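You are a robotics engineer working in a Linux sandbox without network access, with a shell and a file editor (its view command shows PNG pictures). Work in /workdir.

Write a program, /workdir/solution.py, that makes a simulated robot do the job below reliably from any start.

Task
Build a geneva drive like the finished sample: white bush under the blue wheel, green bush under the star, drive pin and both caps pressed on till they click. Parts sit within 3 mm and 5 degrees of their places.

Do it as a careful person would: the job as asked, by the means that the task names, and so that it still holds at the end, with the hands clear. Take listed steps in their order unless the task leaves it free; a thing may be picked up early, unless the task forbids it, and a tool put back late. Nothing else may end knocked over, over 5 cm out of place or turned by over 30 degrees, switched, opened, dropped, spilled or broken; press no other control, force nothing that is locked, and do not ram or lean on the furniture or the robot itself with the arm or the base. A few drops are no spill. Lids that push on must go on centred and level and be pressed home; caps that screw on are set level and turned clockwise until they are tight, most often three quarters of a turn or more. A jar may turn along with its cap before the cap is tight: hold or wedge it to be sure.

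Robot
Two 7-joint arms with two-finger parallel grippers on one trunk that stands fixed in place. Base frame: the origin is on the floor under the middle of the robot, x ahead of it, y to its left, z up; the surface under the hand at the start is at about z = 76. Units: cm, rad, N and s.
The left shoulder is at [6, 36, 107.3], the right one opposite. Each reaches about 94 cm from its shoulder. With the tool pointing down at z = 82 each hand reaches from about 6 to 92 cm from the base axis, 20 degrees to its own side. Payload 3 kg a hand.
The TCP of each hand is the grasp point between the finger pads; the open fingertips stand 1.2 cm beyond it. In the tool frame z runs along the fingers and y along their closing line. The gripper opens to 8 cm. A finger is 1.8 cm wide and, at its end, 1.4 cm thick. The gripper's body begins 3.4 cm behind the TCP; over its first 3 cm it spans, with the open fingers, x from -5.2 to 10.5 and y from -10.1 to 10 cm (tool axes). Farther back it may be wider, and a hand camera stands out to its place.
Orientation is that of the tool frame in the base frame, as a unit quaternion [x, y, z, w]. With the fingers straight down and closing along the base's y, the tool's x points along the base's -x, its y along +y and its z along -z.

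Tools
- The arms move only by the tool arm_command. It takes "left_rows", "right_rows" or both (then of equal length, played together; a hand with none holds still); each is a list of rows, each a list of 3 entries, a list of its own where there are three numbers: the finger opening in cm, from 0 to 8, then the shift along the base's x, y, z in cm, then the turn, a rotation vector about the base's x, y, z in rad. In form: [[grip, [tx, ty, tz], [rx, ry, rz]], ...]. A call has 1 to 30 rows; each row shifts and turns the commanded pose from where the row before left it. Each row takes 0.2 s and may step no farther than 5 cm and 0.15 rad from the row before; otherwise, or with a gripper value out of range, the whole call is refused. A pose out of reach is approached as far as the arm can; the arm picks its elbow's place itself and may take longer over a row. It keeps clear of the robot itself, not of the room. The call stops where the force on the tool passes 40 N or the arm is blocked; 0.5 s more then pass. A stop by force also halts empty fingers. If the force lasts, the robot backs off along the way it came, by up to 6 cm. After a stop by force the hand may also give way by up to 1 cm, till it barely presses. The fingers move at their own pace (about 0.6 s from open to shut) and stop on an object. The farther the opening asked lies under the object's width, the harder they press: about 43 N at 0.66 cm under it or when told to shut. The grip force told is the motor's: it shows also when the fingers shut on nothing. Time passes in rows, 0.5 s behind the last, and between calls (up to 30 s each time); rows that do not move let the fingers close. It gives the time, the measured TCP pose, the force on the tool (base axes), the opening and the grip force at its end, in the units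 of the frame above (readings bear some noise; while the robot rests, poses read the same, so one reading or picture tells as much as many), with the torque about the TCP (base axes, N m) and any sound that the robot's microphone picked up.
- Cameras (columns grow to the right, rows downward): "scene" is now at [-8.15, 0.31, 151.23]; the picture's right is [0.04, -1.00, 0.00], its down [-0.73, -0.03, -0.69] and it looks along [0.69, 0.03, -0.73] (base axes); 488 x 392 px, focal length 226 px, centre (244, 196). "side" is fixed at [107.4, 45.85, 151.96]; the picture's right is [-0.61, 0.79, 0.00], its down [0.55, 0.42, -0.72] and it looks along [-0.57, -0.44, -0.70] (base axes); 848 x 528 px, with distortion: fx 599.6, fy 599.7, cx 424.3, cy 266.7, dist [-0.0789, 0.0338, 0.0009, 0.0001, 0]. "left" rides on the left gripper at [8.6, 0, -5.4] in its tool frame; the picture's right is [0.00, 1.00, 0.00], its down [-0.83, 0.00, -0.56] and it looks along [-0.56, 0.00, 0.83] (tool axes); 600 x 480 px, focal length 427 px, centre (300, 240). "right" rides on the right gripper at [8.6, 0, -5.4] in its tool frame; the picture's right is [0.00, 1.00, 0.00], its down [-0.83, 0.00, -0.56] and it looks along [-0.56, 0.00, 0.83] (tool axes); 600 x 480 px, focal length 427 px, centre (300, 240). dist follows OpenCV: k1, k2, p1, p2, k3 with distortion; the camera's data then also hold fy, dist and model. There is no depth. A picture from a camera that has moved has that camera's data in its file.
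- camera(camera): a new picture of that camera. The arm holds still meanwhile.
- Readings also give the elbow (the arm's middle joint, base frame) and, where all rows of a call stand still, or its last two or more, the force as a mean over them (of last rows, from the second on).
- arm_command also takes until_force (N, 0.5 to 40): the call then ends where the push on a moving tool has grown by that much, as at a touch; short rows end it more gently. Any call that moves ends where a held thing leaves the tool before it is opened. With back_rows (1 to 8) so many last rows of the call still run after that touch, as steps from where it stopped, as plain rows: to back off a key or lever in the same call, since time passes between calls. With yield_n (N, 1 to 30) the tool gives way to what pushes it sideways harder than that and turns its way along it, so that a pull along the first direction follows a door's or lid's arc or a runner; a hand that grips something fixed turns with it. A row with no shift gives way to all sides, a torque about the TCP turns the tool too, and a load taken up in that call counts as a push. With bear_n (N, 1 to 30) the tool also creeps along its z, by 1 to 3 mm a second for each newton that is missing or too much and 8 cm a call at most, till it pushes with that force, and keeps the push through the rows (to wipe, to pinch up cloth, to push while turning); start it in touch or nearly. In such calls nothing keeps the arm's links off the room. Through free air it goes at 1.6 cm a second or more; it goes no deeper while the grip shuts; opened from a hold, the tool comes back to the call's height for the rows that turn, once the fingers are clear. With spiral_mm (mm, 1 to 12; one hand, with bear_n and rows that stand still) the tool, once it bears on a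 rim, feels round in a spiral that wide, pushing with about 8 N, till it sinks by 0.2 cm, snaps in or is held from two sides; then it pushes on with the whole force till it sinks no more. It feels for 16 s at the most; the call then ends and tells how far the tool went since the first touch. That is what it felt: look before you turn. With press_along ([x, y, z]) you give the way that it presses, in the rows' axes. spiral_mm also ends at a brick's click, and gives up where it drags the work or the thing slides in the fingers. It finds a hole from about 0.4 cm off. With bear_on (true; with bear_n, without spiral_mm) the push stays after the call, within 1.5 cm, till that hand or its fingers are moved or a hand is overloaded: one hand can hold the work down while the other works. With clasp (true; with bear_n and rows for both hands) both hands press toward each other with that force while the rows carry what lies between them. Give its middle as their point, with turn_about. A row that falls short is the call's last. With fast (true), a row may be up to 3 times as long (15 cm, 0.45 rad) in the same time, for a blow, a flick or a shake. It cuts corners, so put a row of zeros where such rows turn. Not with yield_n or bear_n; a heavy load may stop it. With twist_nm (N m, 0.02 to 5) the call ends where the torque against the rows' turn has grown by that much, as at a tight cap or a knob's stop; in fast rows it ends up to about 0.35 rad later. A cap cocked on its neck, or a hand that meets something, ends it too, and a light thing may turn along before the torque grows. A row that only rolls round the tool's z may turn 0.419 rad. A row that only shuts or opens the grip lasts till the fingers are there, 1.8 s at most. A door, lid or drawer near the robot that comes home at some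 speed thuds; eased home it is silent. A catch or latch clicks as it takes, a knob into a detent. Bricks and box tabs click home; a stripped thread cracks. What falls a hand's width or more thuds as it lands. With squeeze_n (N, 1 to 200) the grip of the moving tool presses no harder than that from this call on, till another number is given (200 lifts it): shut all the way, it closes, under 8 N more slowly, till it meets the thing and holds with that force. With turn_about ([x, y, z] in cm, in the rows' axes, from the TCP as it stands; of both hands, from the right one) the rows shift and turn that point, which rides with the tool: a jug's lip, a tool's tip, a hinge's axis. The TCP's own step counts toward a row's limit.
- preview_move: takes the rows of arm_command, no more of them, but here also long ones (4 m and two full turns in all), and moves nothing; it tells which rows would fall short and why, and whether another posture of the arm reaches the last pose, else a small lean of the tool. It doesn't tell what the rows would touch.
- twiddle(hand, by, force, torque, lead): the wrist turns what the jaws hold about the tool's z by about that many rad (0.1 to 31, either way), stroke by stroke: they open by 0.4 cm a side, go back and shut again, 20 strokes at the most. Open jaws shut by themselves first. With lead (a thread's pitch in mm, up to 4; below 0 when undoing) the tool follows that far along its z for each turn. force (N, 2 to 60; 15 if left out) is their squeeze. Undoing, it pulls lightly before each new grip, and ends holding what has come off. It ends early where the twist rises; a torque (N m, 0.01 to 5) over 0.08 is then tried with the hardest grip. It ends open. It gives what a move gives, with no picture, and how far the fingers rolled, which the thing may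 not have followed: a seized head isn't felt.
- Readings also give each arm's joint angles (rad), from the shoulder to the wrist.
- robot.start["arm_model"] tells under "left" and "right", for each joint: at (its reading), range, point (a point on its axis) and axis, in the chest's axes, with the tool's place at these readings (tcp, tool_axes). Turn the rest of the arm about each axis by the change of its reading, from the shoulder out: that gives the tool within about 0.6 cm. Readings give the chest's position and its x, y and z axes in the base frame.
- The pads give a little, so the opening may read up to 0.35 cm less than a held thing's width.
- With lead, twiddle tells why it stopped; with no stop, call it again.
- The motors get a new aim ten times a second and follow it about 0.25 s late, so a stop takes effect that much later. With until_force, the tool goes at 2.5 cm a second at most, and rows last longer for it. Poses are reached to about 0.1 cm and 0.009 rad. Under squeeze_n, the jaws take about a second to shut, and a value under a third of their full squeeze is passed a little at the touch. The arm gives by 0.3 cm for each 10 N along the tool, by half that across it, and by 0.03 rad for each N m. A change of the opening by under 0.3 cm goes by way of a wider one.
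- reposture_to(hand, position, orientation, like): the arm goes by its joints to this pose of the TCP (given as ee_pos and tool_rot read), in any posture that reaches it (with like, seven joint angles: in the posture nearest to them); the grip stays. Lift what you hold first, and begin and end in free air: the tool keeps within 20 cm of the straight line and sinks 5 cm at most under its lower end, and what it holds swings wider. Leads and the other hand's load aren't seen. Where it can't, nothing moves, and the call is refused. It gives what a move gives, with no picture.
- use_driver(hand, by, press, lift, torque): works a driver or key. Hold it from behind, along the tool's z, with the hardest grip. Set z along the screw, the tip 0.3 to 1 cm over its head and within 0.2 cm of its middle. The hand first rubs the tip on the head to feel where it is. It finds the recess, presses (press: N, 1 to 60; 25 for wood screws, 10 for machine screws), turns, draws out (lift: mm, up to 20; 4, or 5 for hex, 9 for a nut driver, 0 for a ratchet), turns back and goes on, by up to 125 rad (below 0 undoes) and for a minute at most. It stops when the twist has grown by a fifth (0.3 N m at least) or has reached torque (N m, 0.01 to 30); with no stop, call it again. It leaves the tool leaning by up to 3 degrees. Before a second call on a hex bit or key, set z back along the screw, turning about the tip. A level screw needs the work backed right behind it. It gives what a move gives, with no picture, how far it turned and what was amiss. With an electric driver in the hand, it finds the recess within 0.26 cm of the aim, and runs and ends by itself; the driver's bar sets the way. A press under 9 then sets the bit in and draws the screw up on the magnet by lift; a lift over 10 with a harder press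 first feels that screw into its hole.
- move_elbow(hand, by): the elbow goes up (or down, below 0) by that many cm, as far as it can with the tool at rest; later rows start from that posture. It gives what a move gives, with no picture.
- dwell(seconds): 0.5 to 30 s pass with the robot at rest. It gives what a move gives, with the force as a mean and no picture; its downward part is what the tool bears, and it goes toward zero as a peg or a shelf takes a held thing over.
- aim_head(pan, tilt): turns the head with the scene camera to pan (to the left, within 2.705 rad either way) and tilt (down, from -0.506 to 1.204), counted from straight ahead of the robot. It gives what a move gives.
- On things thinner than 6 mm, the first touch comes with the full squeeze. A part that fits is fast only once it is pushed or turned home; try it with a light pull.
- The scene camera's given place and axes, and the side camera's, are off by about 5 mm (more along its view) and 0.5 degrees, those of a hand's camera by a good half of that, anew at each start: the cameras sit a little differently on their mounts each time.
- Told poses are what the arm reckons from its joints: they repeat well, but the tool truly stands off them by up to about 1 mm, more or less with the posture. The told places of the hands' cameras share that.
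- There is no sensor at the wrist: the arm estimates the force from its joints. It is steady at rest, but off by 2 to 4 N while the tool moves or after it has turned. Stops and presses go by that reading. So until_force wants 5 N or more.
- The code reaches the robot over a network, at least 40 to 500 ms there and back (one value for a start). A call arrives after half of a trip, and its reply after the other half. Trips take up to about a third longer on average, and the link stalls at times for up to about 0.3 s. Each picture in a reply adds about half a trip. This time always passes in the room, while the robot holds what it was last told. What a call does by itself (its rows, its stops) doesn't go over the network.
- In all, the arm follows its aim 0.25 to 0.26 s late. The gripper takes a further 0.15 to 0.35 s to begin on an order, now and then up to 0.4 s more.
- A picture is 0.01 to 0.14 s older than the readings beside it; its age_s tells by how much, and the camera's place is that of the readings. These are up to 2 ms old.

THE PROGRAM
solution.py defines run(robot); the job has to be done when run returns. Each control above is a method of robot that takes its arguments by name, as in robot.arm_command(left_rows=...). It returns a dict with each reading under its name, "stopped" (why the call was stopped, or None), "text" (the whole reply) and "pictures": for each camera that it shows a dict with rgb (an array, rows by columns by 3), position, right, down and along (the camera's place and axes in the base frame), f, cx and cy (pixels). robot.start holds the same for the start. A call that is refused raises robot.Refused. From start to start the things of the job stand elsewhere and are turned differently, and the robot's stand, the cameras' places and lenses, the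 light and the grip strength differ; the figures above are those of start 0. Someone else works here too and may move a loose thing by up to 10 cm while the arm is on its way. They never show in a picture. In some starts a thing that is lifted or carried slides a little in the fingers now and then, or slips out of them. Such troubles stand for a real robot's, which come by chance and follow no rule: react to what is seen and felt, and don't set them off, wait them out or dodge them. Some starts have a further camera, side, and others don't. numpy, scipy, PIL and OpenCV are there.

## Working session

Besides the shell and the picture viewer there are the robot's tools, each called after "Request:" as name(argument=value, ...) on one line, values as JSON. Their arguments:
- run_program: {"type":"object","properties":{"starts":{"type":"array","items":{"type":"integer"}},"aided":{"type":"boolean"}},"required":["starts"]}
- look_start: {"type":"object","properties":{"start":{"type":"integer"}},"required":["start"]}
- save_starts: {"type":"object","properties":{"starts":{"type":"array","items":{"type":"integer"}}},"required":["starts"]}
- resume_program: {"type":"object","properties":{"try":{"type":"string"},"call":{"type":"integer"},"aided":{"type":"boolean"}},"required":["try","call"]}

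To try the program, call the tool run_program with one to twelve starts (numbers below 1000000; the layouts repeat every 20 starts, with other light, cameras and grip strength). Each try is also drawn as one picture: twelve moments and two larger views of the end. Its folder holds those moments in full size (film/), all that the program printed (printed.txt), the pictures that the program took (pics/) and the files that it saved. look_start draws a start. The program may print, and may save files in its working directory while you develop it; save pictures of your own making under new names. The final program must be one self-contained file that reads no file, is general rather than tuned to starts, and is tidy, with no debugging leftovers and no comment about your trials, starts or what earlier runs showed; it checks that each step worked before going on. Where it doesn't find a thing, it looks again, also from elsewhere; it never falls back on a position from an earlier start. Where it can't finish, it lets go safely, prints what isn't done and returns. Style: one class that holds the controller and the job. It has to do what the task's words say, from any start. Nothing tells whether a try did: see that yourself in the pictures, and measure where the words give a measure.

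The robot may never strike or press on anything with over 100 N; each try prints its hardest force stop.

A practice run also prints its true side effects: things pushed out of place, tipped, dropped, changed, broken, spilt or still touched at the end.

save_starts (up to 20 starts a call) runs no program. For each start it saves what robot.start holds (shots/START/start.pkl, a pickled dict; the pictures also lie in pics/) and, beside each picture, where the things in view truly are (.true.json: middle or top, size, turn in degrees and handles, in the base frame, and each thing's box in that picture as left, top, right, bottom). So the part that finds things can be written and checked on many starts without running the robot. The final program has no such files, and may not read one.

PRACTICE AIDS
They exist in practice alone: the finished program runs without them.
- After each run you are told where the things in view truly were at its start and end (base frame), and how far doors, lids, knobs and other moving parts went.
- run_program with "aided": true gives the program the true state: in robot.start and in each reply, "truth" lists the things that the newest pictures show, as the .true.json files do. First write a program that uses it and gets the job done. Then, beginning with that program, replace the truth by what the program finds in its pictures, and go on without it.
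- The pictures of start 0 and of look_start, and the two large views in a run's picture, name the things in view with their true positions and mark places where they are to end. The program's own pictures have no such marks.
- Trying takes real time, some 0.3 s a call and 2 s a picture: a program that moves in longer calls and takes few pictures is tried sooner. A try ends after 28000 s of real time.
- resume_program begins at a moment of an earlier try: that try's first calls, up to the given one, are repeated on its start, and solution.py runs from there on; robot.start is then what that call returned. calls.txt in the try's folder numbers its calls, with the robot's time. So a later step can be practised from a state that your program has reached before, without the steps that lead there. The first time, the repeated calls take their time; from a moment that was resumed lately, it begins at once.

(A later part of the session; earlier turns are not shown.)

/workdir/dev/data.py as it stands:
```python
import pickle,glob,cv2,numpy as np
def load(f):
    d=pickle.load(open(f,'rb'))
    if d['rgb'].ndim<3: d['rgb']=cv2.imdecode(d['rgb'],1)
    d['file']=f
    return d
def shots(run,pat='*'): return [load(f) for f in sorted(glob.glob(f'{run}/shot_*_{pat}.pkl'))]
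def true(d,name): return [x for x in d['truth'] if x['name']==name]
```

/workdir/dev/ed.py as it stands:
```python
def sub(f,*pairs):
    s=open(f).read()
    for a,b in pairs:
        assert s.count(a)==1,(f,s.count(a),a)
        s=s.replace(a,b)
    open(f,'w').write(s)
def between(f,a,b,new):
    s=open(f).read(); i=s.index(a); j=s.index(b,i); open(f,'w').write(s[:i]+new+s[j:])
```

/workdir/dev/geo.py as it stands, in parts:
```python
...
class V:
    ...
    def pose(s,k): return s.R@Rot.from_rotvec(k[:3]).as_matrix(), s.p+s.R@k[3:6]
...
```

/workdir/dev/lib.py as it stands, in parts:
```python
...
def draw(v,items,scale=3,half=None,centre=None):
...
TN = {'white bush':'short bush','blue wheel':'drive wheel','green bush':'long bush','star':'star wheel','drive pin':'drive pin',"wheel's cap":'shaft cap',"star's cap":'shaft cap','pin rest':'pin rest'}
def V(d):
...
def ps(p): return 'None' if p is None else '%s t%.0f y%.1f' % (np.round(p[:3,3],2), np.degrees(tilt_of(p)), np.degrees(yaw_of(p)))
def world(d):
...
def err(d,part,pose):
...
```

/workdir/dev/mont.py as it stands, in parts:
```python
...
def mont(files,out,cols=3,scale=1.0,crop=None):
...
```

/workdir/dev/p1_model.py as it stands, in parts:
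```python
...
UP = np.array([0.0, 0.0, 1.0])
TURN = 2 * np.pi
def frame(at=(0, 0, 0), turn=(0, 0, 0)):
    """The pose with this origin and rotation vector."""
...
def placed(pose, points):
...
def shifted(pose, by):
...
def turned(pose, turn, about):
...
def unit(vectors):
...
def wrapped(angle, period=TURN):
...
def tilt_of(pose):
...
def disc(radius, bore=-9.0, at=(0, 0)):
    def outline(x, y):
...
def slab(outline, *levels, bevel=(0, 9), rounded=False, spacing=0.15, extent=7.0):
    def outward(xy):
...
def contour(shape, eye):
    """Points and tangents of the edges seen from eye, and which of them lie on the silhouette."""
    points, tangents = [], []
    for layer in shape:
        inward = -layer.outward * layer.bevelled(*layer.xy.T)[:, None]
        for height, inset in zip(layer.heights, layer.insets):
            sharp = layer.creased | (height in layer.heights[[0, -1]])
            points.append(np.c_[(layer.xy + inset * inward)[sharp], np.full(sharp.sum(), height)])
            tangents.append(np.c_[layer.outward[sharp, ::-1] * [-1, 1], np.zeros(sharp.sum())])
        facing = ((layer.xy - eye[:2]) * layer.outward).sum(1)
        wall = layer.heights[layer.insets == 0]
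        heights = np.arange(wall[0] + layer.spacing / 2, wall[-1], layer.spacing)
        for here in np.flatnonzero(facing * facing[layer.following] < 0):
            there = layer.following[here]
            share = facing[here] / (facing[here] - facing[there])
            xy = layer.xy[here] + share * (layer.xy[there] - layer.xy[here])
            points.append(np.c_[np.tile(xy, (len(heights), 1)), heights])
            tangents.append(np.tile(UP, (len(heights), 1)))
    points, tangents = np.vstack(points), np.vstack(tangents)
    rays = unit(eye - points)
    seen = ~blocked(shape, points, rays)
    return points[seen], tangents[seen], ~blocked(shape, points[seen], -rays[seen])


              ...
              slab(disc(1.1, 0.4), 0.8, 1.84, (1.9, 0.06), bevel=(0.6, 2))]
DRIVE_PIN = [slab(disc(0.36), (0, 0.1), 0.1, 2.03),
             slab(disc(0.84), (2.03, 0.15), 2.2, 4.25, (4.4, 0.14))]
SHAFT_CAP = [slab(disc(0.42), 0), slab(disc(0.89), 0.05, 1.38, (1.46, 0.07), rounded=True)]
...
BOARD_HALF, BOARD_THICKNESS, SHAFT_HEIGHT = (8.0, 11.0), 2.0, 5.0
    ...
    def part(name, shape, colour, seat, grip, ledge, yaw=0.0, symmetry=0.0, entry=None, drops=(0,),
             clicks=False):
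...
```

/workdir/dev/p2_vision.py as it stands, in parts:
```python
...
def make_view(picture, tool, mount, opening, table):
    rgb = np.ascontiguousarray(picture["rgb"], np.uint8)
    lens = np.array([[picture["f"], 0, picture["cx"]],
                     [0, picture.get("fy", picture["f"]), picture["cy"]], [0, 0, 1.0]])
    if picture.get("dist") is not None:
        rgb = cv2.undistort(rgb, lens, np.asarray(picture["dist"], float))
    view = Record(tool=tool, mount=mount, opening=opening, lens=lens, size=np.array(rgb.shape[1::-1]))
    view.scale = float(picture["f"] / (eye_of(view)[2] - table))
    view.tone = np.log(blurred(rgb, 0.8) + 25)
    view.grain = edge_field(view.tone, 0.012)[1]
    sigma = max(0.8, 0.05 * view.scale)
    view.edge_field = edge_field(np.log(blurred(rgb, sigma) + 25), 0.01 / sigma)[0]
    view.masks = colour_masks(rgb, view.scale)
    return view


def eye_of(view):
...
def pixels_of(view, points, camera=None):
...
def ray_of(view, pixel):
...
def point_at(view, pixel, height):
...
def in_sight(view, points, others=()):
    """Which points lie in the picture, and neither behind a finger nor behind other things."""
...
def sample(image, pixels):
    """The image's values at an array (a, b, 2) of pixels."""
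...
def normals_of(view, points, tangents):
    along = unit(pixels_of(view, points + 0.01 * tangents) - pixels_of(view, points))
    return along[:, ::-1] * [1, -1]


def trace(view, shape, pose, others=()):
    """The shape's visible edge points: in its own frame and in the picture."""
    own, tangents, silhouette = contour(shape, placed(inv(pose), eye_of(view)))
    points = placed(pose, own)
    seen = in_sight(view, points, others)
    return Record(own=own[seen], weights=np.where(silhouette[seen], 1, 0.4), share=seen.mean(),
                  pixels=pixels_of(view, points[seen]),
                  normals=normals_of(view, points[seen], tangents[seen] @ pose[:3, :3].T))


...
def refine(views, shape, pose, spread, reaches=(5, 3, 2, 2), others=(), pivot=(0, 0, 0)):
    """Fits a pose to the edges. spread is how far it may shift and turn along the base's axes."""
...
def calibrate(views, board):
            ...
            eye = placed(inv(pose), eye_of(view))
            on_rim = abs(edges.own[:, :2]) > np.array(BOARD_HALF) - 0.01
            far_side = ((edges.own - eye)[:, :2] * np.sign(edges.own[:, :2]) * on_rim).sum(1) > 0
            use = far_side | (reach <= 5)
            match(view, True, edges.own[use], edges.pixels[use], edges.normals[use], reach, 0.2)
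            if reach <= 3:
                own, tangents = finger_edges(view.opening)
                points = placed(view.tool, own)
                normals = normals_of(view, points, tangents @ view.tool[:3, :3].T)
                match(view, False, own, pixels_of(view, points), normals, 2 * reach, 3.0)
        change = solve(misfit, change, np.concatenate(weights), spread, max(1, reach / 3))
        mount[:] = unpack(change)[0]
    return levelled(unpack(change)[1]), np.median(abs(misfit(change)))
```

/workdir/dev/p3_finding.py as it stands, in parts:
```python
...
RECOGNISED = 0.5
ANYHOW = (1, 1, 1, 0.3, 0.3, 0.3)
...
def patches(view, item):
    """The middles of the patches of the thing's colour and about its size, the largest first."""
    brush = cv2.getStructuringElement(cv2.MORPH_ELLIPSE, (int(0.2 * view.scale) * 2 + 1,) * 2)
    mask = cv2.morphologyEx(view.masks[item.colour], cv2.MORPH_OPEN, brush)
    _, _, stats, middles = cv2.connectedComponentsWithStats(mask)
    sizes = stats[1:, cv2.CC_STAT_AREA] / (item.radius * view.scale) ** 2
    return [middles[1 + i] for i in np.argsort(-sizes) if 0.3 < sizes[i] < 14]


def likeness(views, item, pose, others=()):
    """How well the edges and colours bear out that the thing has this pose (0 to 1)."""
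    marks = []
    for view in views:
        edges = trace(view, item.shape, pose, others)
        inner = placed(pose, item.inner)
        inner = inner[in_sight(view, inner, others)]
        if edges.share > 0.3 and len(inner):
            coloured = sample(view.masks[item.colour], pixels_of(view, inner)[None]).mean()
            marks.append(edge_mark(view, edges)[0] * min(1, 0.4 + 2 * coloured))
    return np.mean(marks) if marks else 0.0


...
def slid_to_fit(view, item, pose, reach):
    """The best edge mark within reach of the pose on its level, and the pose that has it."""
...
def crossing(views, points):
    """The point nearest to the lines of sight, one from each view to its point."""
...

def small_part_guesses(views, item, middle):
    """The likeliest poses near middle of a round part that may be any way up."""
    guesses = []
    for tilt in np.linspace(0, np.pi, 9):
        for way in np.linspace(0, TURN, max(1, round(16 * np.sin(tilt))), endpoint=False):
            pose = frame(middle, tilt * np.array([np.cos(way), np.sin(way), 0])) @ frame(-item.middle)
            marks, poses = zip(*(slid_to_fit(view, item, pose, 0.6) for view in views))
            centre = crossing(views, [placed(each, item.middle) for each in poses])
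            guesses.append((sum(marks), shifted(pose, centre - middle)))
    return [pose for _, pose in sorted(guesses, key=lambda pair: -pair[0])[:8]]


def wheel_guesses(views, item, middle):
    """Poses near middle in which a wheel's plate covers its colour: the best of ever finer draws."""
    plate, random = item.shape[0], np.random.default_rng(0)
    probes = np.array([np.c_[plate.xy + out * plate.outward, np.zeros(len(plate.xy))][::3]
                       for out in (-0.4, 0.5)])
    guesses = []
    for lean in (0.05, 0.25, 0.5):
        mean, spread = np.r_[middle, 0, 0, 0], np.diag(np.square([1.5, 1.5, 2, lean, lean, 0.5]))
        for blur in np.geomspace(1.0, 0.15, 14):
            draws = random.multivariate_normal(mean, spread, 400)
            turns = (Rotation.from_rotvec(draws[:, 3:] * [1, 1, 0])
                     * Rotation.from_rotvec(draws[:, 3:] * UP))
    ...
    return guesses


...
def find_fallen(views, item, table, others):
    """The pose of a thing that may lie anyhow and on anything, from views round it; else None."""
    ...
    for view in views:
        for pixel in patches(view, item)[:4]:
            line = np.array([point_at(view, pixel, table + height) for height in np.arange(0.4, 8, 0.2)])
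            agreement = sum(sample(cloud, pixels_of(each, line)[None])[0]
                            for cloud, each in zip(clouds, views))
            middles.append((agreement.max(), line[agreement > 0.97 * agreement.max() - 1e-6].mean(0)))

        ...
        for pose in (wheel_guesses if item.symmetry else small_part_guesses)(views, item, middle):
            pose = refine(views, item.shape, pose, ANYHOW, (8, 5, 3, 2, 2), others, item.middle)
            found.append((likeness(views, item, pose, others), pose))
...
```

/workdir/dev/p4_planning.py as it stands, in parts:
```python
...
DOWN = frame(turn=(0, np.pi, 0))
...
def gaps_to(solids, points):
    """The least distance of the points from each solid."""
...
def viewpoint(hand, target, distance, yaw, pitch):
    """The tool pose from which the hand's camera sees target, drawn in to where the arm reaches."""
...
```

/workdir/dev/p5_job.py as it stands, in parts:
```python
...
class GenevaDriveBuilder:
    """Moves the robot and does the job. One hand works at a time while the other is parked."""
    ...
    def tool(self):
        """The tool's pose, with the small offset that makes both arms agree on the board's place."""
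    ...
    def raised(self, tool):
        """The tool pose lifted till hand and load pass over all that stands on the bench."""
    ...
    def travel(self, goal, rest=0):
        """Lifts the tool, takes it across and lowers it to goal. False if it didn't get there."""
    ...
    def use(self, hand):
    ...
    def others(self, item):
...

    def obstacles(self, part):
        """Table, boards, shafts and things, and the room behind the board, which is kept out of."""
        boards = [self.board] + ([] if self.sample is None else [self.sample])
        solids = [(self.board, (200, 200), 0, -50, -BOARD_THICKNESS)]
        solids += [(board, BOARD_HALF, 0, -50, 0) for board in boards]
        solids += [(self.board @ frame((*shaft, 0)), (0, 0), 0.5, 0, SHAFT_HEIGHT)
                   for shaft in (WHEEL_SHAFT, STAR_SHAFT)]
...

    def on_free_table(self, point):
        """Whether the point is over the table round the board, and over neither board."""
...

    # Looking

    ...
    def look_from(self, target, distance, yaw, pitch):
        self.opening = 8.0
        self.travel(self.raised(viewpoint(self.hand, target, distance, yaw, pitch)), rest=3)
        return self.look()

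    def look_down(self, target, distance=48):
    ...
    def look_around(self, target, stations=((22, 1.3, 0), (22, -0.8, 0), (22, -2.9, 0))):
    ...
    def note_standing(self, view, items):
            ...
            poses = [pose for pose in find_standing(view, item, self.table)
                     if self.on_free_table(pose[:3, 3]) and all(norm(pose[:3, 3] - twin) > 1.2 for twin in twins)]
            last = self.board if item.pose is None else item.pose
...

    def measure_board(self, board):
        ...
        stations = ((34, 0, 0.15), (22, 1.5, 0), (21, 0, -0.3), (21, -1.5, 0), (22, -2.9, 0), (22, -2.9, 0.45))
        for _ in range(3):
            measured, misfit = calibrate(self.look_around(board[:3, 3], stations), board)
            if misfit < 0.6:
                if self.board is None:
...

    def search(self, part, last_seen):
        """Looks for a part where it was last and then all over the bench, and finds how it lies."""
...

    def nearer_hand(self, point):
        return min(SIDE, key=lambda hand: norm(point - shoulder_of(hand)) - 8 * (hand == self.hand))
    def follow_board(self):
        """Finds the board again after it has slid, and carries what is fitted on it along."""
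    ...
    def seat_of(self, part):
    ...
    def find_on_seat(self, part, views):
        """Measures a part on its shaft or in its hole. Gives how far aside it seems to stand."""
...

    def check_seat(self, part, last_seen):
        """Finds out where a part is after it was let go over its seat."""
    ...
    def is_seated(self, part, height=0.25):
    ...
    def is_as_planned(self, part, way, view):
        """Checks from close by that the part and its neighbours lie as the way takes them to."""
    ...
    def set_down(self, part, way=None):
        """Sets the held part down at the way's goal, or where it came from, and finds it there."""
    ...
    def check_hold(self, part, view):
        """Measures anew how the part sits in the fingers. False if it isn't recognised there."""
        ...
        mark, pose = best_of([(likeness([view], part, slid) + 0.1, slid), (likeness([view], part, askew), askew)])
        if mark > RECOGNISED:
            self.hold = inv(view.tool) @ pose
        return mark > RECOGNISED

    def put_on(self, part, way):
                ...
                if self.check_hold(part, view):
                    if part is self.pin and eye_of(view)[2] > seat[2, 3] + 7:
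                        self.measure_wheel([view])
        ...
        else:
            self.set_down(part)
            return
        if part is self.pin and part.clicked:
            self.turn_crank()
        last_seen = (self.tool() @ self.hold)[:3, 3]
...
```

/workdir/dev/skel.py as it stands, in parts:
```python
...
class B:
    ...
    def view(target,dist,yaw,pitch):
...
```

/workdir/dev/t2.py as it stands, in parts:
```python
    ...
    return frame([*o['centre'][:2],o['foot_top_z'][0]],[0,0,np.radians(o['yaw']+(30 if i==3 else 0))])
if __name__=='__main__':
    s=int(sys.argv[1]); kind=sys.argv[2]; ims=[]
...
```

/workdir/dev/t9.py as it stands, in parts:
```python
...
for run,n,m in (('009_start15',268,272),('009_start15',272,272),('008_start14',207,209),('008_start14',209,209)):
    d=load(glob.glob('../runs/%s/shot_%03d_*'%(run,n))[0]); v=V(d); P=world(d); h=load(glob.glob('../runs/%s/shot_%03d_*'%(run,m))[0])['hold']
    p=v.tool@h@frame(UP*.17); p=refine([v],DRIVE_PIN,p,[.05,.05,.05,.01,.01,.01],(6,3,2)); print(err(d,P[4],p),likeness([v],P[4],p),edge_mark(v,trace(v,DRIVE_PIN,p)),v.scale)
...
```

View /workdir/dev/m.png

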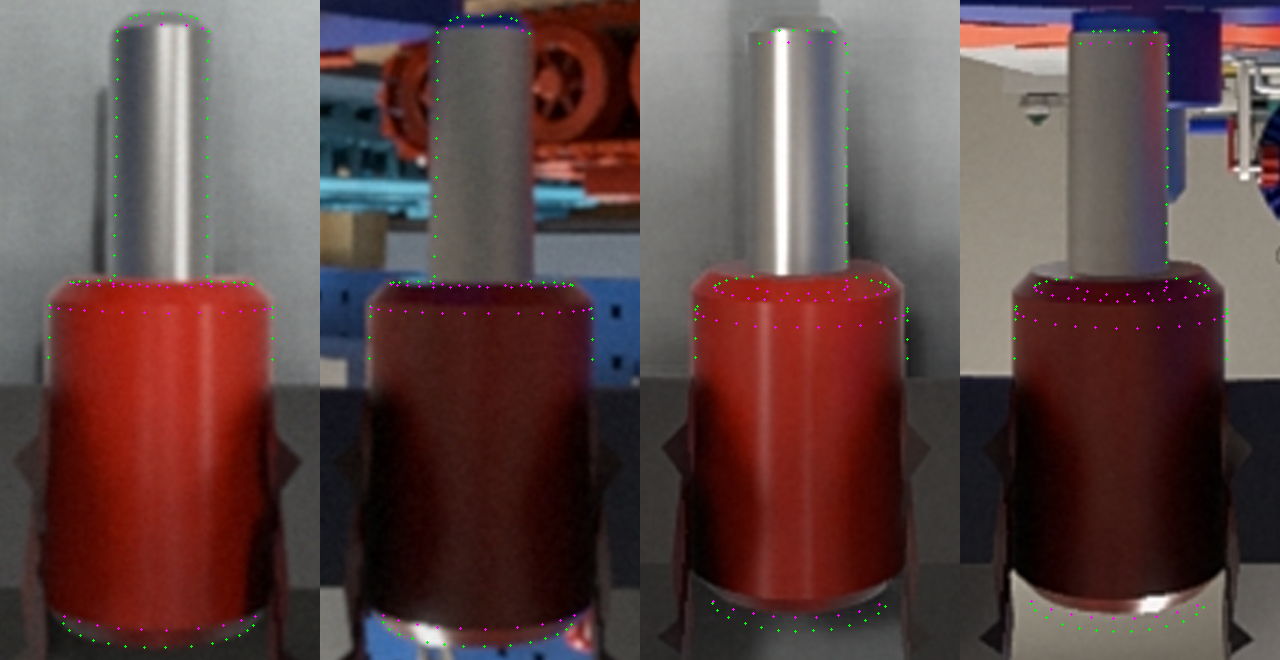

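```bash
cd /workdir/dev; python - <<'E'
from ed import *
sub('p1_model.py',("slab(disc(0.36), (0, 0.1), 0.1, 2.03)","slab(disc(0.38), (0, 0.08), 0.1, 2.0)"),("(2.03, 0.15), 2.2,","(2.0, 0.14), 2.16,"),
("""            xy = layer.xy[here] + share * (layer.xy[there] - layer.xy[here])
""","""            xy = layer.xy[here] + share * (layer.xy[there] - layer.xy[here])
            xy -= layer.outward[here] * layer.outline(*xy)
"""))
sub('p2_vision.py',('float(picture["f"] / (eye_of(view)[2] - table))','float(picture["f"] / max(11, eye_of(view)[2] - table))'),
('''    along = unit(pixels_of(view, points + 0.01 * tangents) - pixels_of(view, points))
    return along[:, ::-1] * [1, -1]
''','''    """The normals of edges in the picture, each as long as a centimetre of its edge looks."""
    along = 100 * (pixels_of(view, points + 0.01 * tangents) - pixels_of(view, points))
    return along[:, ::-1] * [1, -1]
'''),
('''    return Record(own=own[seen], weights=np.where(silhouette[seen], 1, 0.4), share=seen.mean(),
                  pixels=pixels_of(view, points[seen]),
                  normals=normals_of(view, points[seen], tangents[seen] @ pose[:3, :3].T))
''','''    normals = normals_of(view, points, tangents @ pose[:3, :3].T)
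    weights = np.where(silhouette, 1, 0.4) * norm(normals, axis=1) / norm(normals, axis=1).mean()
    return Record(own=own[seen], pixels=pixels_of(view, points[seen]), normals=unit(normals[seen]),
                  weights=weights[seen] + 1e-6, share=seen.mean())
'''),("normals = normals_of(view, points, tangents @ view.tool[:3, :3].T)","normals = unit(normals_of(view, points, tangents @ view.tool[:3, :3].T))"))
E
cat > reg1.py <<'E'
# regression: find_fallen on all stored search triples that were aimed at the missing part
from lib import *
import sys,time,multiprocessing as mp
cv2.setNumThreads(1)
def triples(run):
    F=sorted(glob.glob(run+'/shot_*_search.pkl')); D=[pickle.load(open(f,'rb')) for f in F]; out=[]; i=0
    while i+2<len(F):
        if all(tilt_of(d['tool']@DOWN)<.1 for d in D[i:i+3]): out.append(F[i:i+3]); i+=3
        else: i+=1
    return out
def job(F):
    S=[load(f) for f in F]; P=world(S[0]); k=[p.pose is None for p in P].index(True); part=P[k]; O=[q for q in P if q.pose is not None]
    vs=[V(d) for d in S]; t=time.process_time(); p=find_fallen(vs,part,S[0]['table'],O); t=time.process_time()-t
    d=max(S,key=lambda d:len(true(d,TN[part.name]))); T=true(d,TN[part.name])
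    T=[x for x in T if all(norm(placed(q.pose,q.middle)-x['centre'])>1 for q in O if q.shape is part.shape)]
    vis=bool(T) and sum(bool(in_sight(v,np.array(T[0]['centre']))) for v in vs)>=3
    ok=(p is None and not vis) or (p is not None and bool(T) and norm(placed(p,UP*part.height/2)-T[0]['centre'])<.3 and abs(wrapped(np.degrees(tilt_of(p))-T[0]['tilt'],180 if 'bush' in part.name else 360))<5)
    L=0 if p is None else likeness(vs,part,p,O)
    return ok,p is not None,L,t,'%s %s %s vis%d L%.2f %.1fs'%(F[0][8:-11],part.name,err(d,part,p),vis,L,t)
if __name__=='__main__':
    J=[t for r in sorted(glob.glob('../runs/'+sys.argv[1])) for t in triples(r)]
    R=mp.Pool().map(job,J,1)
    for r in R:
        if not r[0] or (r[1] and r[2]<.6): print('ok ' if r[0] else 'BAD',r[4])
    print(len(R),'ok',sum(r[0] for r in R),'found',sum(r[1] for r in R),'t max %.1f'%max(r[3] for r in R))
E
nproc; export OMP_NUM_THREADS=1 OPENBLAS_NUM_THREADS=1; time python reg1.py '00[5789]*'
```

```text
2
BAD 007_start8/shot_111 star [56.31 49.49 80.07] t0 y60.1 err [ 0.01 47.39  2.02] tt0 yerr 7.1 vis0 L0.82 1.9s
BAD 008_start16/shot_349 wheel's cap [46.61 -1.07 77.06] t97 y14.3 err [ 0.02 -0.05  0.07] tt90 vis1 L0.81 0.7s
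BAD 009_start10/shot_096 white bush [59.01  3.45 83.16] t85 y169.7 err [ 9.72 -3.95  6.71] tt0 vis1 L0.82 0.7s
BAD 009_start10/shot_244 drive pin None TRUE [([63.8, 6.6, 81.7], 90)] vis1 L0.00 5.5s
BAD 009_start10/shot_267 drive pin [99.75  5.41 77.1 ] t100 y-5.4 err [33.79 -1.01 -4.99] tt90 vis1 L0.00 6.9s
ok  009_start18/shot_070 white bush [60.05 21.82 77.13] t90 y2.6 err [-0.02  0.08  0.03] tt90 vis0 L0.57 6.2s
BAD 009_start18/shot_145 white bush [45.44 -3.6  81.94] t84 y-4.2 err [-22.01   8.23   4.69] tt0 vis0 L0.53 4.2s
BAD 009_start19/shot_477 drive pin [48.8  26.79 76.38] t83 y-2.2 err [ 0.03 -0.09 -0.14] tt90 vis1 L0.62 1.0s
96 ok 89 found 82 t max 6.9
real	1m52.286s
user	3m41.674s
sys	0m0.553s
```

```bash
cd /workdir/dev; cat > t11.py <<'E'
from lib import *
import lib,sys
_g=lib.small_part_guesses
def g(views,item,middle):
    r=_g(views,item,middle); print('  middle',middle,'best',ps(r[0])); return r
lib.small_part_guesses=g
ims=[]
for a in sys.argv[1:]:
    run,n=a.split(':'); F=[f for f in sorted(glob.glob('../runs/%s/shot_*'%run)) if int(f.split('shot_')[1][:3])>=int(n)][:3]
    S=[load(f) for f in F]; P=world(S[0]); k=[p.pose is None for p in P].index(True); part=P[k]; O=[q for q in P if q.pose is not None]; vs=[V(d) for d in S]
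    print(a,[[tuple(np.round(u)) for u in patches(v,part)] for v in vs].__repr__().replace('np.float64',''))
    p=find_fallen(vs,part,S[0]['table'],O); print(err(S[1],part,p))
    for v in vs:
        im=draw(v,[] if p is None else [(part.shape,p)],1); cv2.drawContours(im,cv2.findContours(v.masks[part.colour],cv2.RETR_LIST,cv2.CHAIN_APPROX_NONE)[0],-1,(255,255,0),1); ims.append(im)
mont(ims,'m.png',3,0.7)
E
python t11.py 009_start10:96 009_start10:244 009_start18:70
```

```text
009_start10:96 [[((523.0), (415.0)), ((103.0), (404.0)), ((297.0), (229.0)), ((54.0), (469.0)), ((166.0), (474.0)), ((131.0), (305.0))], [((304.0), (226.0)), ((11.0), (409.0)), ((18.0), (9.0)), ((462.0), (289.0)), ((483.0), (254.0)), ((442.0), (328.0)), ((495.0), (229.0))], [((18.0), (403.0)), ((295.0), (226.0)), ((486.0), (469.0)), ((197.0), (75.0)), ((110.0), (400.0)), ((159.0), (83.0)), ((236.0), (52.0)), ((325.0), (27.0)), ((225.0), (70.0))]]
  middle [58.588  3.668 83.767] best [58.12  3.57 83.73] t90 y-0.0
[59.01  3.45 83.16] t85 y169.7 err [ 9.72 -3.95  6.71] tt0
009_start10:244 [[((320.0), (289.0)), ((27.0), (387.0)), ((215.0), (210.0)), ((9.0), (409.0)), ((307.0), (237.0)), ((170.0), (463.0)), ((129.0), (444.0))], [((275.0), (281.0)), ((408.0), (261.0)), ((411.0), (328.0)), ((567.0), (396.0))], [((301.0), (301.0)), ((298.0), (150.0)), ((389.0), (184.0)), ((158.0), (285.0)), ((402.0), (260.0))]]
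  middle [62.778  5.989 81.667] best [65.97  7.26 81.52] t90 y0.0
  middle [69.942  4.337 80.967] best [72.86  3.61 80.04] t68 y0.0
  middle [65.403  0.748 76.467] best [67.56  2.92 74.91] t68 y0.0
  middle [63.805  0.823 80.867] best [63.22 -1.53 80.34] t68 y0.0
  middle [68.175  8.259 81.067] best [66.5   5.99 82.39] t112 y0.0
  middle [81.795  1.34  80.367] best [78.46  2.59 80.91] t90 y-0.0
None TRUE [([63.8, 6.6, 81.7], 90)]
009_start18:70 [[((498.0), (409.0)), ((98.0), (393.0)), ((43.0), (456.0)), ((403.0), (364.0)), ((494.0), (474.0)), ((593.0), (14.0)), ((210.0), (387.0)), ((89.0), (319.0)), ((595.0), (452.0))], [((496.0), (413.0)), ((73.0), (410.0)), ((474.0), (306.0)), ((126.0), (390.0)), ((403.0), (385.0))], [((575.0), (391.0)), ((84.0), (391.0)), ((410.0), (90.0)), ((64.0), (260.0)), ((71.0), (242.0)), ((192.0), (146.0))]]
  middle [68.843  7.187 82.927] best [69.05  7.69 82.63] t68 y0.0
  middle [54.548 21.838 82.427] best [54.55 21.84 81.93] t0 y0.0
  middle [50.312 -1.84  83.327] best [50.45 -1.94 83.7 ] t90 y0.0
  middle [49.323 -1.079 82.427] best [49.5  -1.27 82.64] t90 y0.0
  middle [65.71   4.326 82.027] best [65.43  4.62 81.9 ] t90 y-0.0
  middle [51.961  2.449 83.127] best [51.71  2.5  83.27] t90 y-0.0
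  middle [59.755 22.073 77.227] best [60.   21.67 77.15] t90 y0.0
  middle [65.798 11.579 82.227] best [66.09 12.23 81.83] t90 y0.0
  middle [81.719  9.908 80.127] best [81.72  9.91 79.63] t0 y0.0
[60.05 21.82 77.13] t90 y2.6 err [-0.02  0.08  0.03] tt90
```

View /workdir/dev/m.png

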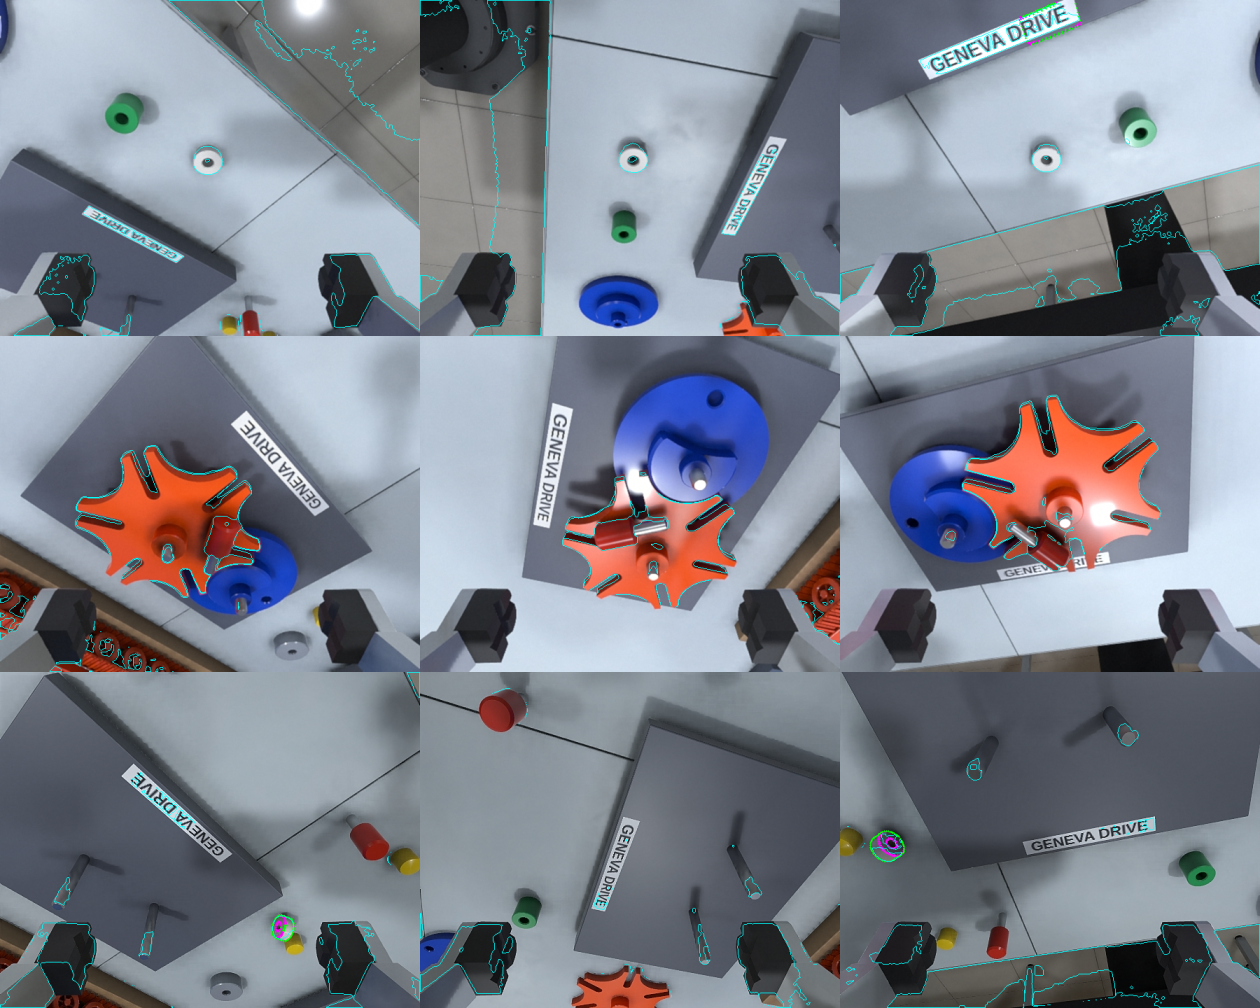

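```bash
cd /workdir/dev; python - <<'E'
from ed import *
sub('p3_finding.py',("    return np.mean(marks) if marks else 0.0\n","    return sum(marks) / max(len(marks), min(len(views), 2))\n"),
("    return [middles[1 + i] for i in np.argsort(-sizes) if 0.3 < sizes[i] < 14]\n",
"    return [middles[1 + i] for i in np.argsort(-sizes)\n            if 0.3 < sizes[i] < 14 and in_sight(view, eye_of(view) + 20 * ray_of(view, middles[1 + i]))]\n"),
("""            agreement = sum(sample(cloud, pixels_of(each, line)[None])[0]
""","""            agreement = sum(sample(cloud, pixels_of(each, line)[None])[0] * in_sight(each, line)
"""),("patches(view, item)[:4]","patches(view, item)[:6]"))
E
cat > t9.py <<'E'
from lib import *
S=[load(f) for f in sorted(glob.glob('../runs/009_start10/shot_2[45]*'))[1:4]]; vs=[V(d) for d in S]; P=world(S[0]); k=4; O=[q for q in P if q is not P[k] and q.pose is not None]
ims=[]
G=small_part_guesses(vs,P[4],np.array([62.778,5.989,81.667]))
for g in G:
    p=refine(vs,DRIVE_PIN,g,ANYHOW,(8,5,3,2,2),O,P[4].middle); print(ps(g),'|',err(S[0],P[4],p),[round(likeness([v],P[4],p,O),2) for v in vs])
p=refine(vs,DRIVE_PIN,G[0],ANYHOW,(8,5,3,2,2),O,P[4].middle)
mont([draw(v,[(DRIVE_PIN,q)],3,200) for q in (G[0],p) for v in vs],'m.png',3,1)
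E
python t9.py
```

```text
[65.97  7.26 81.52] t90 y0.0 | [65.9   7.41 81.37] t84 y-1.2 err [ 0.12 -0.11 -0.11] tt90 [np.float64(0.36), np.float64(0.58), np.float64(0.47)]
[65.36  8.19 81.47] t90 y0.0 | [65.47  8.08 81.57] t90 y-4.2 err [-0.    0.05 -0.12] tt90 [np.float64(0.42), np.float64(0.51), np.float64(0.52)]
[59.96  4.63 81.23] t90 y0.0 | [59.98  4.62 81.18] t91 y-0.0 err [-1.8  -1.12 -0.56] tt90 [np.float64(0.19), np.float64(0.45), np.float64(0.21)]
[65.09  7.94 80.58] t68 y0.0 | [65.12  8.06 80.6 ] t71 y0.3 err [-0.21  0.07 -0.37] tt90 [np.float64(0.45), np.float64(0.23), np.float64(0.56)]
[65.96  7.16 82.79] t112 y-0.0 | [65.9   7.27 82.46] t106 y5.9 err [ 0.13 -0.08  0.14] tt90 [np.float64(0.25), np.float64(0.38), np.float64(0.44)]
[65.3   8.12 82.64] t112 y0.0 | [65.38  8.12 82.37] t103 y-0.5 err [-0.02  0.1   0.17] tt90 [np.float64(0.27), np.float64(0.55), np.float64(0.33)]
[60.02  5.17 80.44] t68 y-0.0 | [60.1   5.04 80.39] t66 y1.4 err [-1.73 -1.18 -0.41] tt90 [np.float64(0.21), np.float64(0.16), np.float64(0.39)]
[60.2   4.34 80.49] t67 y0.0 | [60.18  4.37 80.4 ] t68 y0.6 err [-1.86 -1.2  -0.47] tt90 [np.float64(0.17), np.float64(0.28), np.float64(0.17)]
```

View /workdir/dev/m.png

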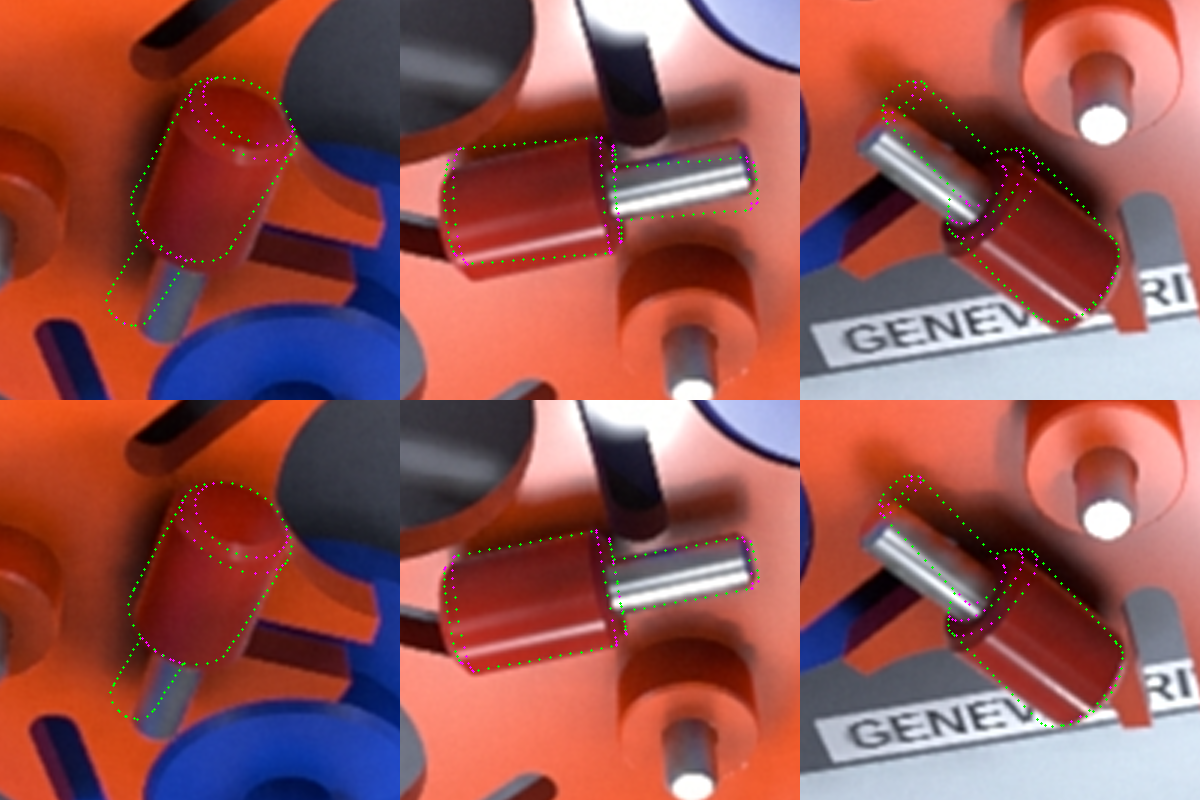

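```bash
cd /workdir/dev; python - <<'E'
from ed import *
between('p3_finding.py','def small_part_guesses','def wheel_guesses','''def small_part_guesses(views, item, middle):
    """The likeliest poses near middle of a round part that may be any way up."""
    def slid(pose):
        marks, poses = zip(*(slid_to_fit(view, item, pose, 0.6) for view in views))
        centre = crossing(views, [placed(each, item.middle) for each in poses])
        return sum(marks), shifted(pose, centre - placed(pose, item.middle))

    def leading(poses, count):
        return [pose for _, pose in sorted(map(slid, poses), key=lambda pair: -pair[0])[:count]]

    turns = [tilt * np.array([np.cos(way), np.sin(way), 0]) for tilt in np.linspace(0, np.pi, 9)
             for way in np.linspace(0, TURN, max(1, round(16 * np.sin(tilt))), endpoint=False)]
    coarse = leading([frame(middle, turn) @ frame(-item.middle) for turn in turns], 4)
    return leading([pose @ turned(np.eye(4), (x, y, 0), item.middle)
                    for pose in coarse for x, y in product((-0.13, 0, 0.13), repeat=2)], 8)


''')
sub('p3_finding.py',("pose, ANYHOW, (8, 5, 3, 2, 2), others","pose, ANYHOW, (5, 3, 2, 2), others"))
f='p5_job.py'
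sub(f,('''        self.opening = 8.0
        self.travel(self.raised(viewpoint(''','''        self.opening = 8.0
        self.travel(self.raised(viewpoint('''),
("if part is self.pin and eye_of(view)[2] > seat[2, 3] + 7:","if part is self.pin and tilt_of(view.tool @ DOWN) < 0.35:"),
('''        for _ in range(3):
            seat[:3, 3] = self.seat_of(part)[:3, 3]
''','''        for _ in range(2):
            seat[:3, 3] = self.seat_of(part)[:3, 3]
'''),
('''            self.set_down(part)
            return
''','''            self.set_down(part)
            self.follow_board()
            return
'''),
('''        if mark > RECOGNISED:
            self.hold = inv(view.tool) @ pose
        return mark > RECOGNISED
''','''        if mark > 0.7 * RECOGNISED:
            self.hold = inv(view.tool) @ pose
        return mark > 0.7 * RECOGNISED
'''))
between(f,'    def search(','    def nearer_hand','''    def spots_like(self, part, view):
        """Where on the bench the view shows something like the part, the likeliest first."""
        def mark(spot):
            if part.symmetry:
                return -norm(spot - self.board[:3, 3])
            return likeness([view], part, small_part_guesses([view], part, spot)[0])

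        twins = [pixels_of(view, placed(other.pose, other.middle))
                 for other in self.others(part) if other.shape is part.shape]
        spots = [point_at(view, pixel, self.table + 1.5) for pixel in patches(view, part)
                 if all(norm(pixel - twin) > part.radius * view.scale for twin in twins)]
        return sorted(filter(self.is_on_bench, spots), key=mark, reverse=True)

    def search(self, part, last_seen):
        """Looks for a part where it was last and then all over the bench, and finds how it lies."""
        part.pose, tried = None, []
        places = [(-10, 18, 0), (-10, -18, 0), (8, -20, 0), (8, 22, 0), (-12, 40, 0), (-5, -42, 0)]
        for lookout in (last_seen, *placed(self.board, places)):
            self.use(self.nearer_hand(lookout))
            spots = [spot for spot in self.spots_like(part, self.look_down(lookout, 42))
                     if sum(norm(spot - old) < 3 for old in tried) < 2]
            for spot in spots[:2]:
                tried.append(spot)
                self.use(self.nearer_hand(spot))
                pose = find_fallen(self.look_around(spot), part, self.table, self.others(part))
                if pose is not None and self.is_on_bench(pose[:3, 3]):
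                    part.pose = pose
                    return
        raise RuntimeError(f"the {part.name} isn't to be seen")

''')
between(f,'    def on_free_table','    # Looking','''    def is_on_bench(self, point):
        x, y, _ = placed(inv(self.board), point)
        return -26 < x < 16 and abs(y) < 65

    def is_on_free_table(self, point):
        return self.is_on_bench(point) and gaps_to(self.boards(), point[None]).min() > 0

''')
sub(f,("self.on_free_table(pose","self.is_on_free_table(pose"),
('''    def obstacles(self, part):''','''    def boards(self):
        return [(board, BOARD_HALF, 0, -50, 0) for board in (self.board, self.sample) if board is not None]

    def obstacles(self, part):'''),
('''        boards = [self.board] + ([] if self.sample is None else [self.sample])
        solids = [(self.board, (200, 200), 0, -50, -BOARD_THICKNESS)]
        solids += [(board, BOARD_HALF, 0, -50, 0) for board in boards]
''','''        solids = [(self.board, (200, 200), 0, -50, -BOARD_THICKNESS), *self.boards()]
'''))
E
export OMP_NUM_THREADS=1 OPENBLAS_NUM_THREADS=1; time python reg1.py '00[5789]*'
cat > reg2.py <<'E'
# regression: hover checks, hold checks and seat checks on stored pictures
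from lib import *
import sys,multiprocessing as mp,collections
cv2.setNumThreads(1)
class R: start={}
def builder(d):
    b=GenevaDriveBuilder(R); b.hand=d['hand']; b.board=d['board']; b.table=d['table']
    for p,q in zip(b.parts,d['poses']): p.pose=q
    for p in b.parts:
        if p.pose is not None and b.is_seated(p,.4): p.fitted=True
        else: return b,p
    return b,None
def job(f):
    d=load(f); b,p=builder(d)
    if p is None or p.pose is None or d['truth'] is None: return None
    kind=f.split('_',4)[-1][:-4]; kind=f[f.index('shot_')+9:-4]; v=V(d); T=true(d,TN[p.name])
    if kind=='pick':
        if d['opening']<p.width+.5: return None
        b.opening=d['opening']; b.search=lambda *a:None; old=p.pose
        r=b.is_as_planned(p,Record(grasp=frame(UP*30)@DOWN),v); L=likeness([v],p,p.pose,b.others(p)); pose=p.pose
    elif kind=='put_on':
        b.hold=d['hold']; r=b.check_hold(p,v); pose=v.tool@b.hold; L=likeness([v],p,pose)
    else:
        r=b.find_on_seat(p,[v])<.15; pose=p.pose; L=likeness([v],p,pose,b.others(p))
    e=min([norm(placed(pose,UP*p.height/2)-x['centre']) for x in T]+[99])
    return kind,p.name[-5:]+(' lean' if tilt_of(v.tool@DOWN)>.35 else ''),L,e,'%s %s %s L%.2f %s'%(f[8:-4],p.name,r,L,err(d,p,pose))
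if __name__=='__main__':
    F=[f for k in ('pick','put_on','check_seat') for f in sorted(glob.glob('../runs/%s/shot_*_%s.pkl'%(sys.argv[1],k)))]
    Rs=[r for r in mp.Pool().map(job,F,4) if r]; G=collections.defaultdict(list)
    for r in Rs:
        if r[3]<.3: G[r[:2]].append(r[2:4])
        if (r[3]<.3)!=(r[2]>(.35 if r[0]=='put_on' else .5)): print(r[4])
    for k in sorted(G): a=np.array(G[k]); print(k,len(a),'L min %.2f med %.2f; err med %.2f max %.2f'%(a[:,0].min(),np.median(a[:,0]),np.median(a[:,1]),a[:,1].max()))
E
time python reg2.py '00[789]*'
```

```text
BAD 007_start8/shot_111 star [56.31 49.49 80.07] t0 y60.1 err [ 0.01 47.39  2.02] tt0 yerr 7.1 vis0 L0.82 1.6s
BAD 008_start16/shot_349 wheel's cap [46.61 -1.07 77.05] t97 y-6.6 err [ 0.02 -0.05  0.07] tt90 vis1 L0.81 0.7s
BAD 008_start16/shot_426 wheel's cap [47.26 -0.23 77.06] t97 y-4.5 err [-0.03 -0.1   0.07] tt90 vis1 L0.82 0.7s
ok  009_start18/shot_070 white bush [60.05 21.82 77.13] t90 y5.3 err [-0.03  0.08  0.03] tt90 vis0 L0.57 3.6s
96 ok 93 found 82 t max 7.3
009_start19/shot_359_pick drive pin False L0.71 [48.76 27.37 76.9 ] t90 y3.8 err [-0.04  0.48  0.1 ] tt90
009_start19/shot_468_pick drive pin False L0.70 [48.68 27.45 76.9 ] t90 y4.7 err [-0.1   0.52  0.1 ] tt90
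008_start14/shot_218_put_on drive pin True L0.56 [60.04 10.12 80.98] t0 y1.1 err [ 0.04 -0.4  -0.12] tt17
009_start15/shot_482_put_on drive pin True L0.31 [65.69  4.88 81.42] t0 y-169.6 err [-0.1  -0.13  0.02] tt1
009_start15/shot_485_put_on drive pin True L0.31 [65.8   4.96 81.31] t0 y-170.0 err [-0.12 -0.14  0.01] tt1
009_start15/shot_488_put_on drive pin True L0.32 [65.71  4.94 81.35] t0 y-169.9 err [-0.08 -0.05 -0.05] tt1
008_start14/shot_292_check_seat wheel's cap True L0.67 [60.84  6.45 81.86] t0 y-0.1 err [-0.06 -0.05 -0.31] tt0
009_start18/shot_342_check_seat drive pin True L0.92 [65.85 14.98 79.51] t0 y-0.0 err [ 0.05 -0.02  0.31] tt0
('check_seat', ' bush') 27 L min 0.55 med 0.64; err med 0.09 max 0.24
('check_seat', ' bush lean') 1 L min 0.67 med 0.67; err med 0.14 max 0.14
('check_seat', 'e pin') 9 L min 0.68 med 0.84; err med 0.13 max 0.27
('check_seat', 's cap') 16 L min 0.78 med 0.86; err med 0.15 max 0.27
('check_seat', 's cap lean') 1 L min 0.78 med 0.78; err med 0.15 max 0.15
('check_seat', 'star') 13 L min 0.74 med 0.85; err med 0.09 max 0.21
('check_seat', 'wheel') 14 L min 0.71 med 0.80; err med 0.08 max 0.16
('pick', ' bush') 49 L min 0.60 med 0.85; err med 0.10 max 0.17
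('pick', ' bush lean') 2 L min 0.66 med 0.79; err med 0.10 max 0.10
('pick', 'e pin') 17 L min 0.70 med 0.85; err med 0.11 max 0.15
('pick', 'e pin lean') 15 L min 0.68 med 0.73; err med 0.11 max 0.14
('pick', 's cap') 25 L min 0.78 med 0.89; err med 0.09 max 0.25
('pick', 's cap lean') 9 L min 0.74 med 0.89; err med 0.08 max 0.15
('pick', 'star') 20 L min 0.74 med 0.88; err med 0.07 max 0.22
('pick', 'wheel') 19 L min 0.81 med 0.87; err med 0.08 max 0.17
('pick', 'wheel lean') 2 L min 0.73 med 0.76; err med 0.12 max 0.13
('put_on', ' bush') 27 L min 0.64 med 0.83; err med 0.09 max 0.19
('put_on', ' bush lean') 1 L min 0.87 med 0.87; err med 0.11 max 0.11
('put_on', 'e pin') 9 L min 0.60 med 0.74; err med 0.16 max 0.22
('put_on', 'e pin lean') 33 L min 0.31 med 0.51; err med 0.10 max 0.20
('put_on', 's cap') 17 L min 0.68 med 0.83; err med 0.11 max 0.18
('put_on', 's cap lean') 2 L min 0.86 med 0.89; err med 0.22 max 0.26
('put_on', 'star') 13 L min 0.83 med 0.85; err med 0.09 max 0.14
('put_on', 'wheel') 14 L min 0.78 med 0.88; err med 0.09 max 0.15
real	1m19.964s
user	2m38.045s
sys	0m0.276s

real	0m57.918s
user	1m50.023s
sys	0m4.074s
```

```bash
cd /workdir/runs; python - <<'E'
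import re,numpy as np
np.set_printoptions(precision=1,suppress=True,linewidth=200)
A=np.array([[float(x) for x in re.findall(r'-?\d+\.?\d*',l)] for l in open('009_start10/joints.txt')])
last=None
for a in A[:75:2]:
    h=0 if last is None or abs(a[1:11]-last[1:11]).max()>abs(a[11:]-last[11:]).max() else 1; last=a
    print(int(a[0]),'lr'[h],a[1+10*h:4+10*h].round(),a[4+10*h:11+10*h])
E
grep -h preview 009_*/log.txt | cut -c1-170 | head -20; grep -h REPOS 009_*/log.txt | grep -v " 38\. " | cut -c1-150; grep -h "blue wheel \[" 009_start1[05]/log.txt
```

```text
2 l [ 38.  44. 102.] [-0.1 -0.6 -0.1  2.8 -0.1  1.  -0.2]
7 r [ 59.   3. 102.] [ 0.6  0.5  0.1  1.5 -0.   1.3  0. ]
13 r [60.  3. 89.] [ 0.5  0.5  0.1  2.  -0.1  0.3  0.1]
19 r [69.  8. 91.] [ 0.2  1.   0.6  1.1 -0.5  1.2 -2.7]
25 r [ 60.  -7. 115.] [0.2 0.4 0.3 1.3 0.1 1.8 0.5]
29 r [ 38. -44. 102.] [-0.1 -0.6 -0.1  2.8 -0.1  1.  -0.2]
34 l [63.  4. 91.] [ 0.5  0.5  0.1  1.8 -0.   0.8  1.6]
40 l [66. 10. 90.] [-0.1  0.6  0.6  1.8 -0.4  0.9 -1.3]
46 l [63.  7. 91.] [-0.2  0.5  0.7  2.1 -1.1  0.4 -2.1]
50 l [ 60.  31. 114.] [-0.5  0.2  0.6  1.6 -0.1  1.7  0.1]
56 l [51. 22. 81.] [-0.3  0.4  0.5  2.5 -0.5  0.4  0.1]
58 l [51. 22. 77.] [-0.2  0.5  0.4  2.4 -0.6  0.3  0.2]
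63 l [55. -0. 82.] [ 0.6  0.9  0.4  1.8 -1.6  1.7 -0.3]
66 l [ 52.   1. 109.] [0.  0.3 0.7 1.6 0.  1.5 0.7]
72 l [54.  2. 90.] [-0.2  0.5  0.9  2.1 -0.5  0.8 -0.5]
79 l [54. -1. 86.] [ 0.1  0.6  0.6  2.  -0.4  0.7  0.7]
82 l [54. -1. 81.] [ 0.2  0.7  0.5  2.  -0.5  0.6  0.8]
84 l [54. -1. 77.] [ 0.2  0.7  0.5  1.9 -0.5  0.6  0.8]
89 l [49.  6. 81.] [-0.9  1.3  1.1  2.3  0.5  0.4  0.5]
92 l [ 44.   5. 109.] [-0.9  0.2  1.6  2.  -0.   1.4  0.7]
98 l [48. 11. 90.] [-0.9  0.6  1.4  2.4 -0.8  0.8 -0.3]
105 l [49.  7. 86.] [-0.6  0.6  1.1  2.3 -0.8  0.8  0.3]
108 l [49.  8. 78.] [-0.4  0.8  0.9  2.2 -1.1  0.7  0.5]
112 l [66. 11. 86.] [-0.4  0.8  0.9  1.8 -0.8  0.9  0.1]
115 l [66. 12. 85.] [-0.4  0.8  0.9  1.8 -0.8  0.9  0.1]
117 l [66. 12. 80.] [-0.3  0.9  0.8  1.8 -0.9  0.9  0.2]
122 l [ 51. -12.  86.] [ 0.   0.9  0.9  1.7 -0.9  1.   0.4]
128 l [ 51. -12.  82.] [-0.1  1.1  1.1  1.7 -1.1  1.1 -1.5]
130 l [ 51. -12.  79.] [-0.1  1.2  1.1  1.7 -1.2  1.1 -1.5]
135 l [66. 12. 87.] [-0.3  0.8  0.8  1.8 -0.7  0.9  0.7]
137 l [66. 12. 82.] [-0.3  0.8  0.8  1.8 -0.8  0.8  0.8]
139 l [66. 12. 88.] [-0.4  0.7  0.9  1.8 -0.7  0.9  0.7]
145 l [49.  0. 81.] [-0.3  0.8  0.9  2.1 -1.   0.8  0.3]
147 l [49.  0. 78.] [-0.2  0.8  0.9  2.1 -1.   0.7  0.3]
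149 l [49.  0. 86.] [-0.4  0.7  1.1  2.1 -0.9  0.8  0.3]
154 l [51.  7. 90.] [-0.4  0.4  0.9  2.2 -0.5  0.7  1.7]
160 l [57.  8. 90.] [-0.7  1.   1.4  2.  -1.1  1.2 -2.2]
166 l [54. 10. 81.] [-0.4  0.7  0.9  2.2 -0.9  0.7  0.6]
   blue wheel [ 50.72 -12.34  76.07] t0 y-69.7
   blue wheel [ 50.81 -22.43  75.99] t0 y6.1
```

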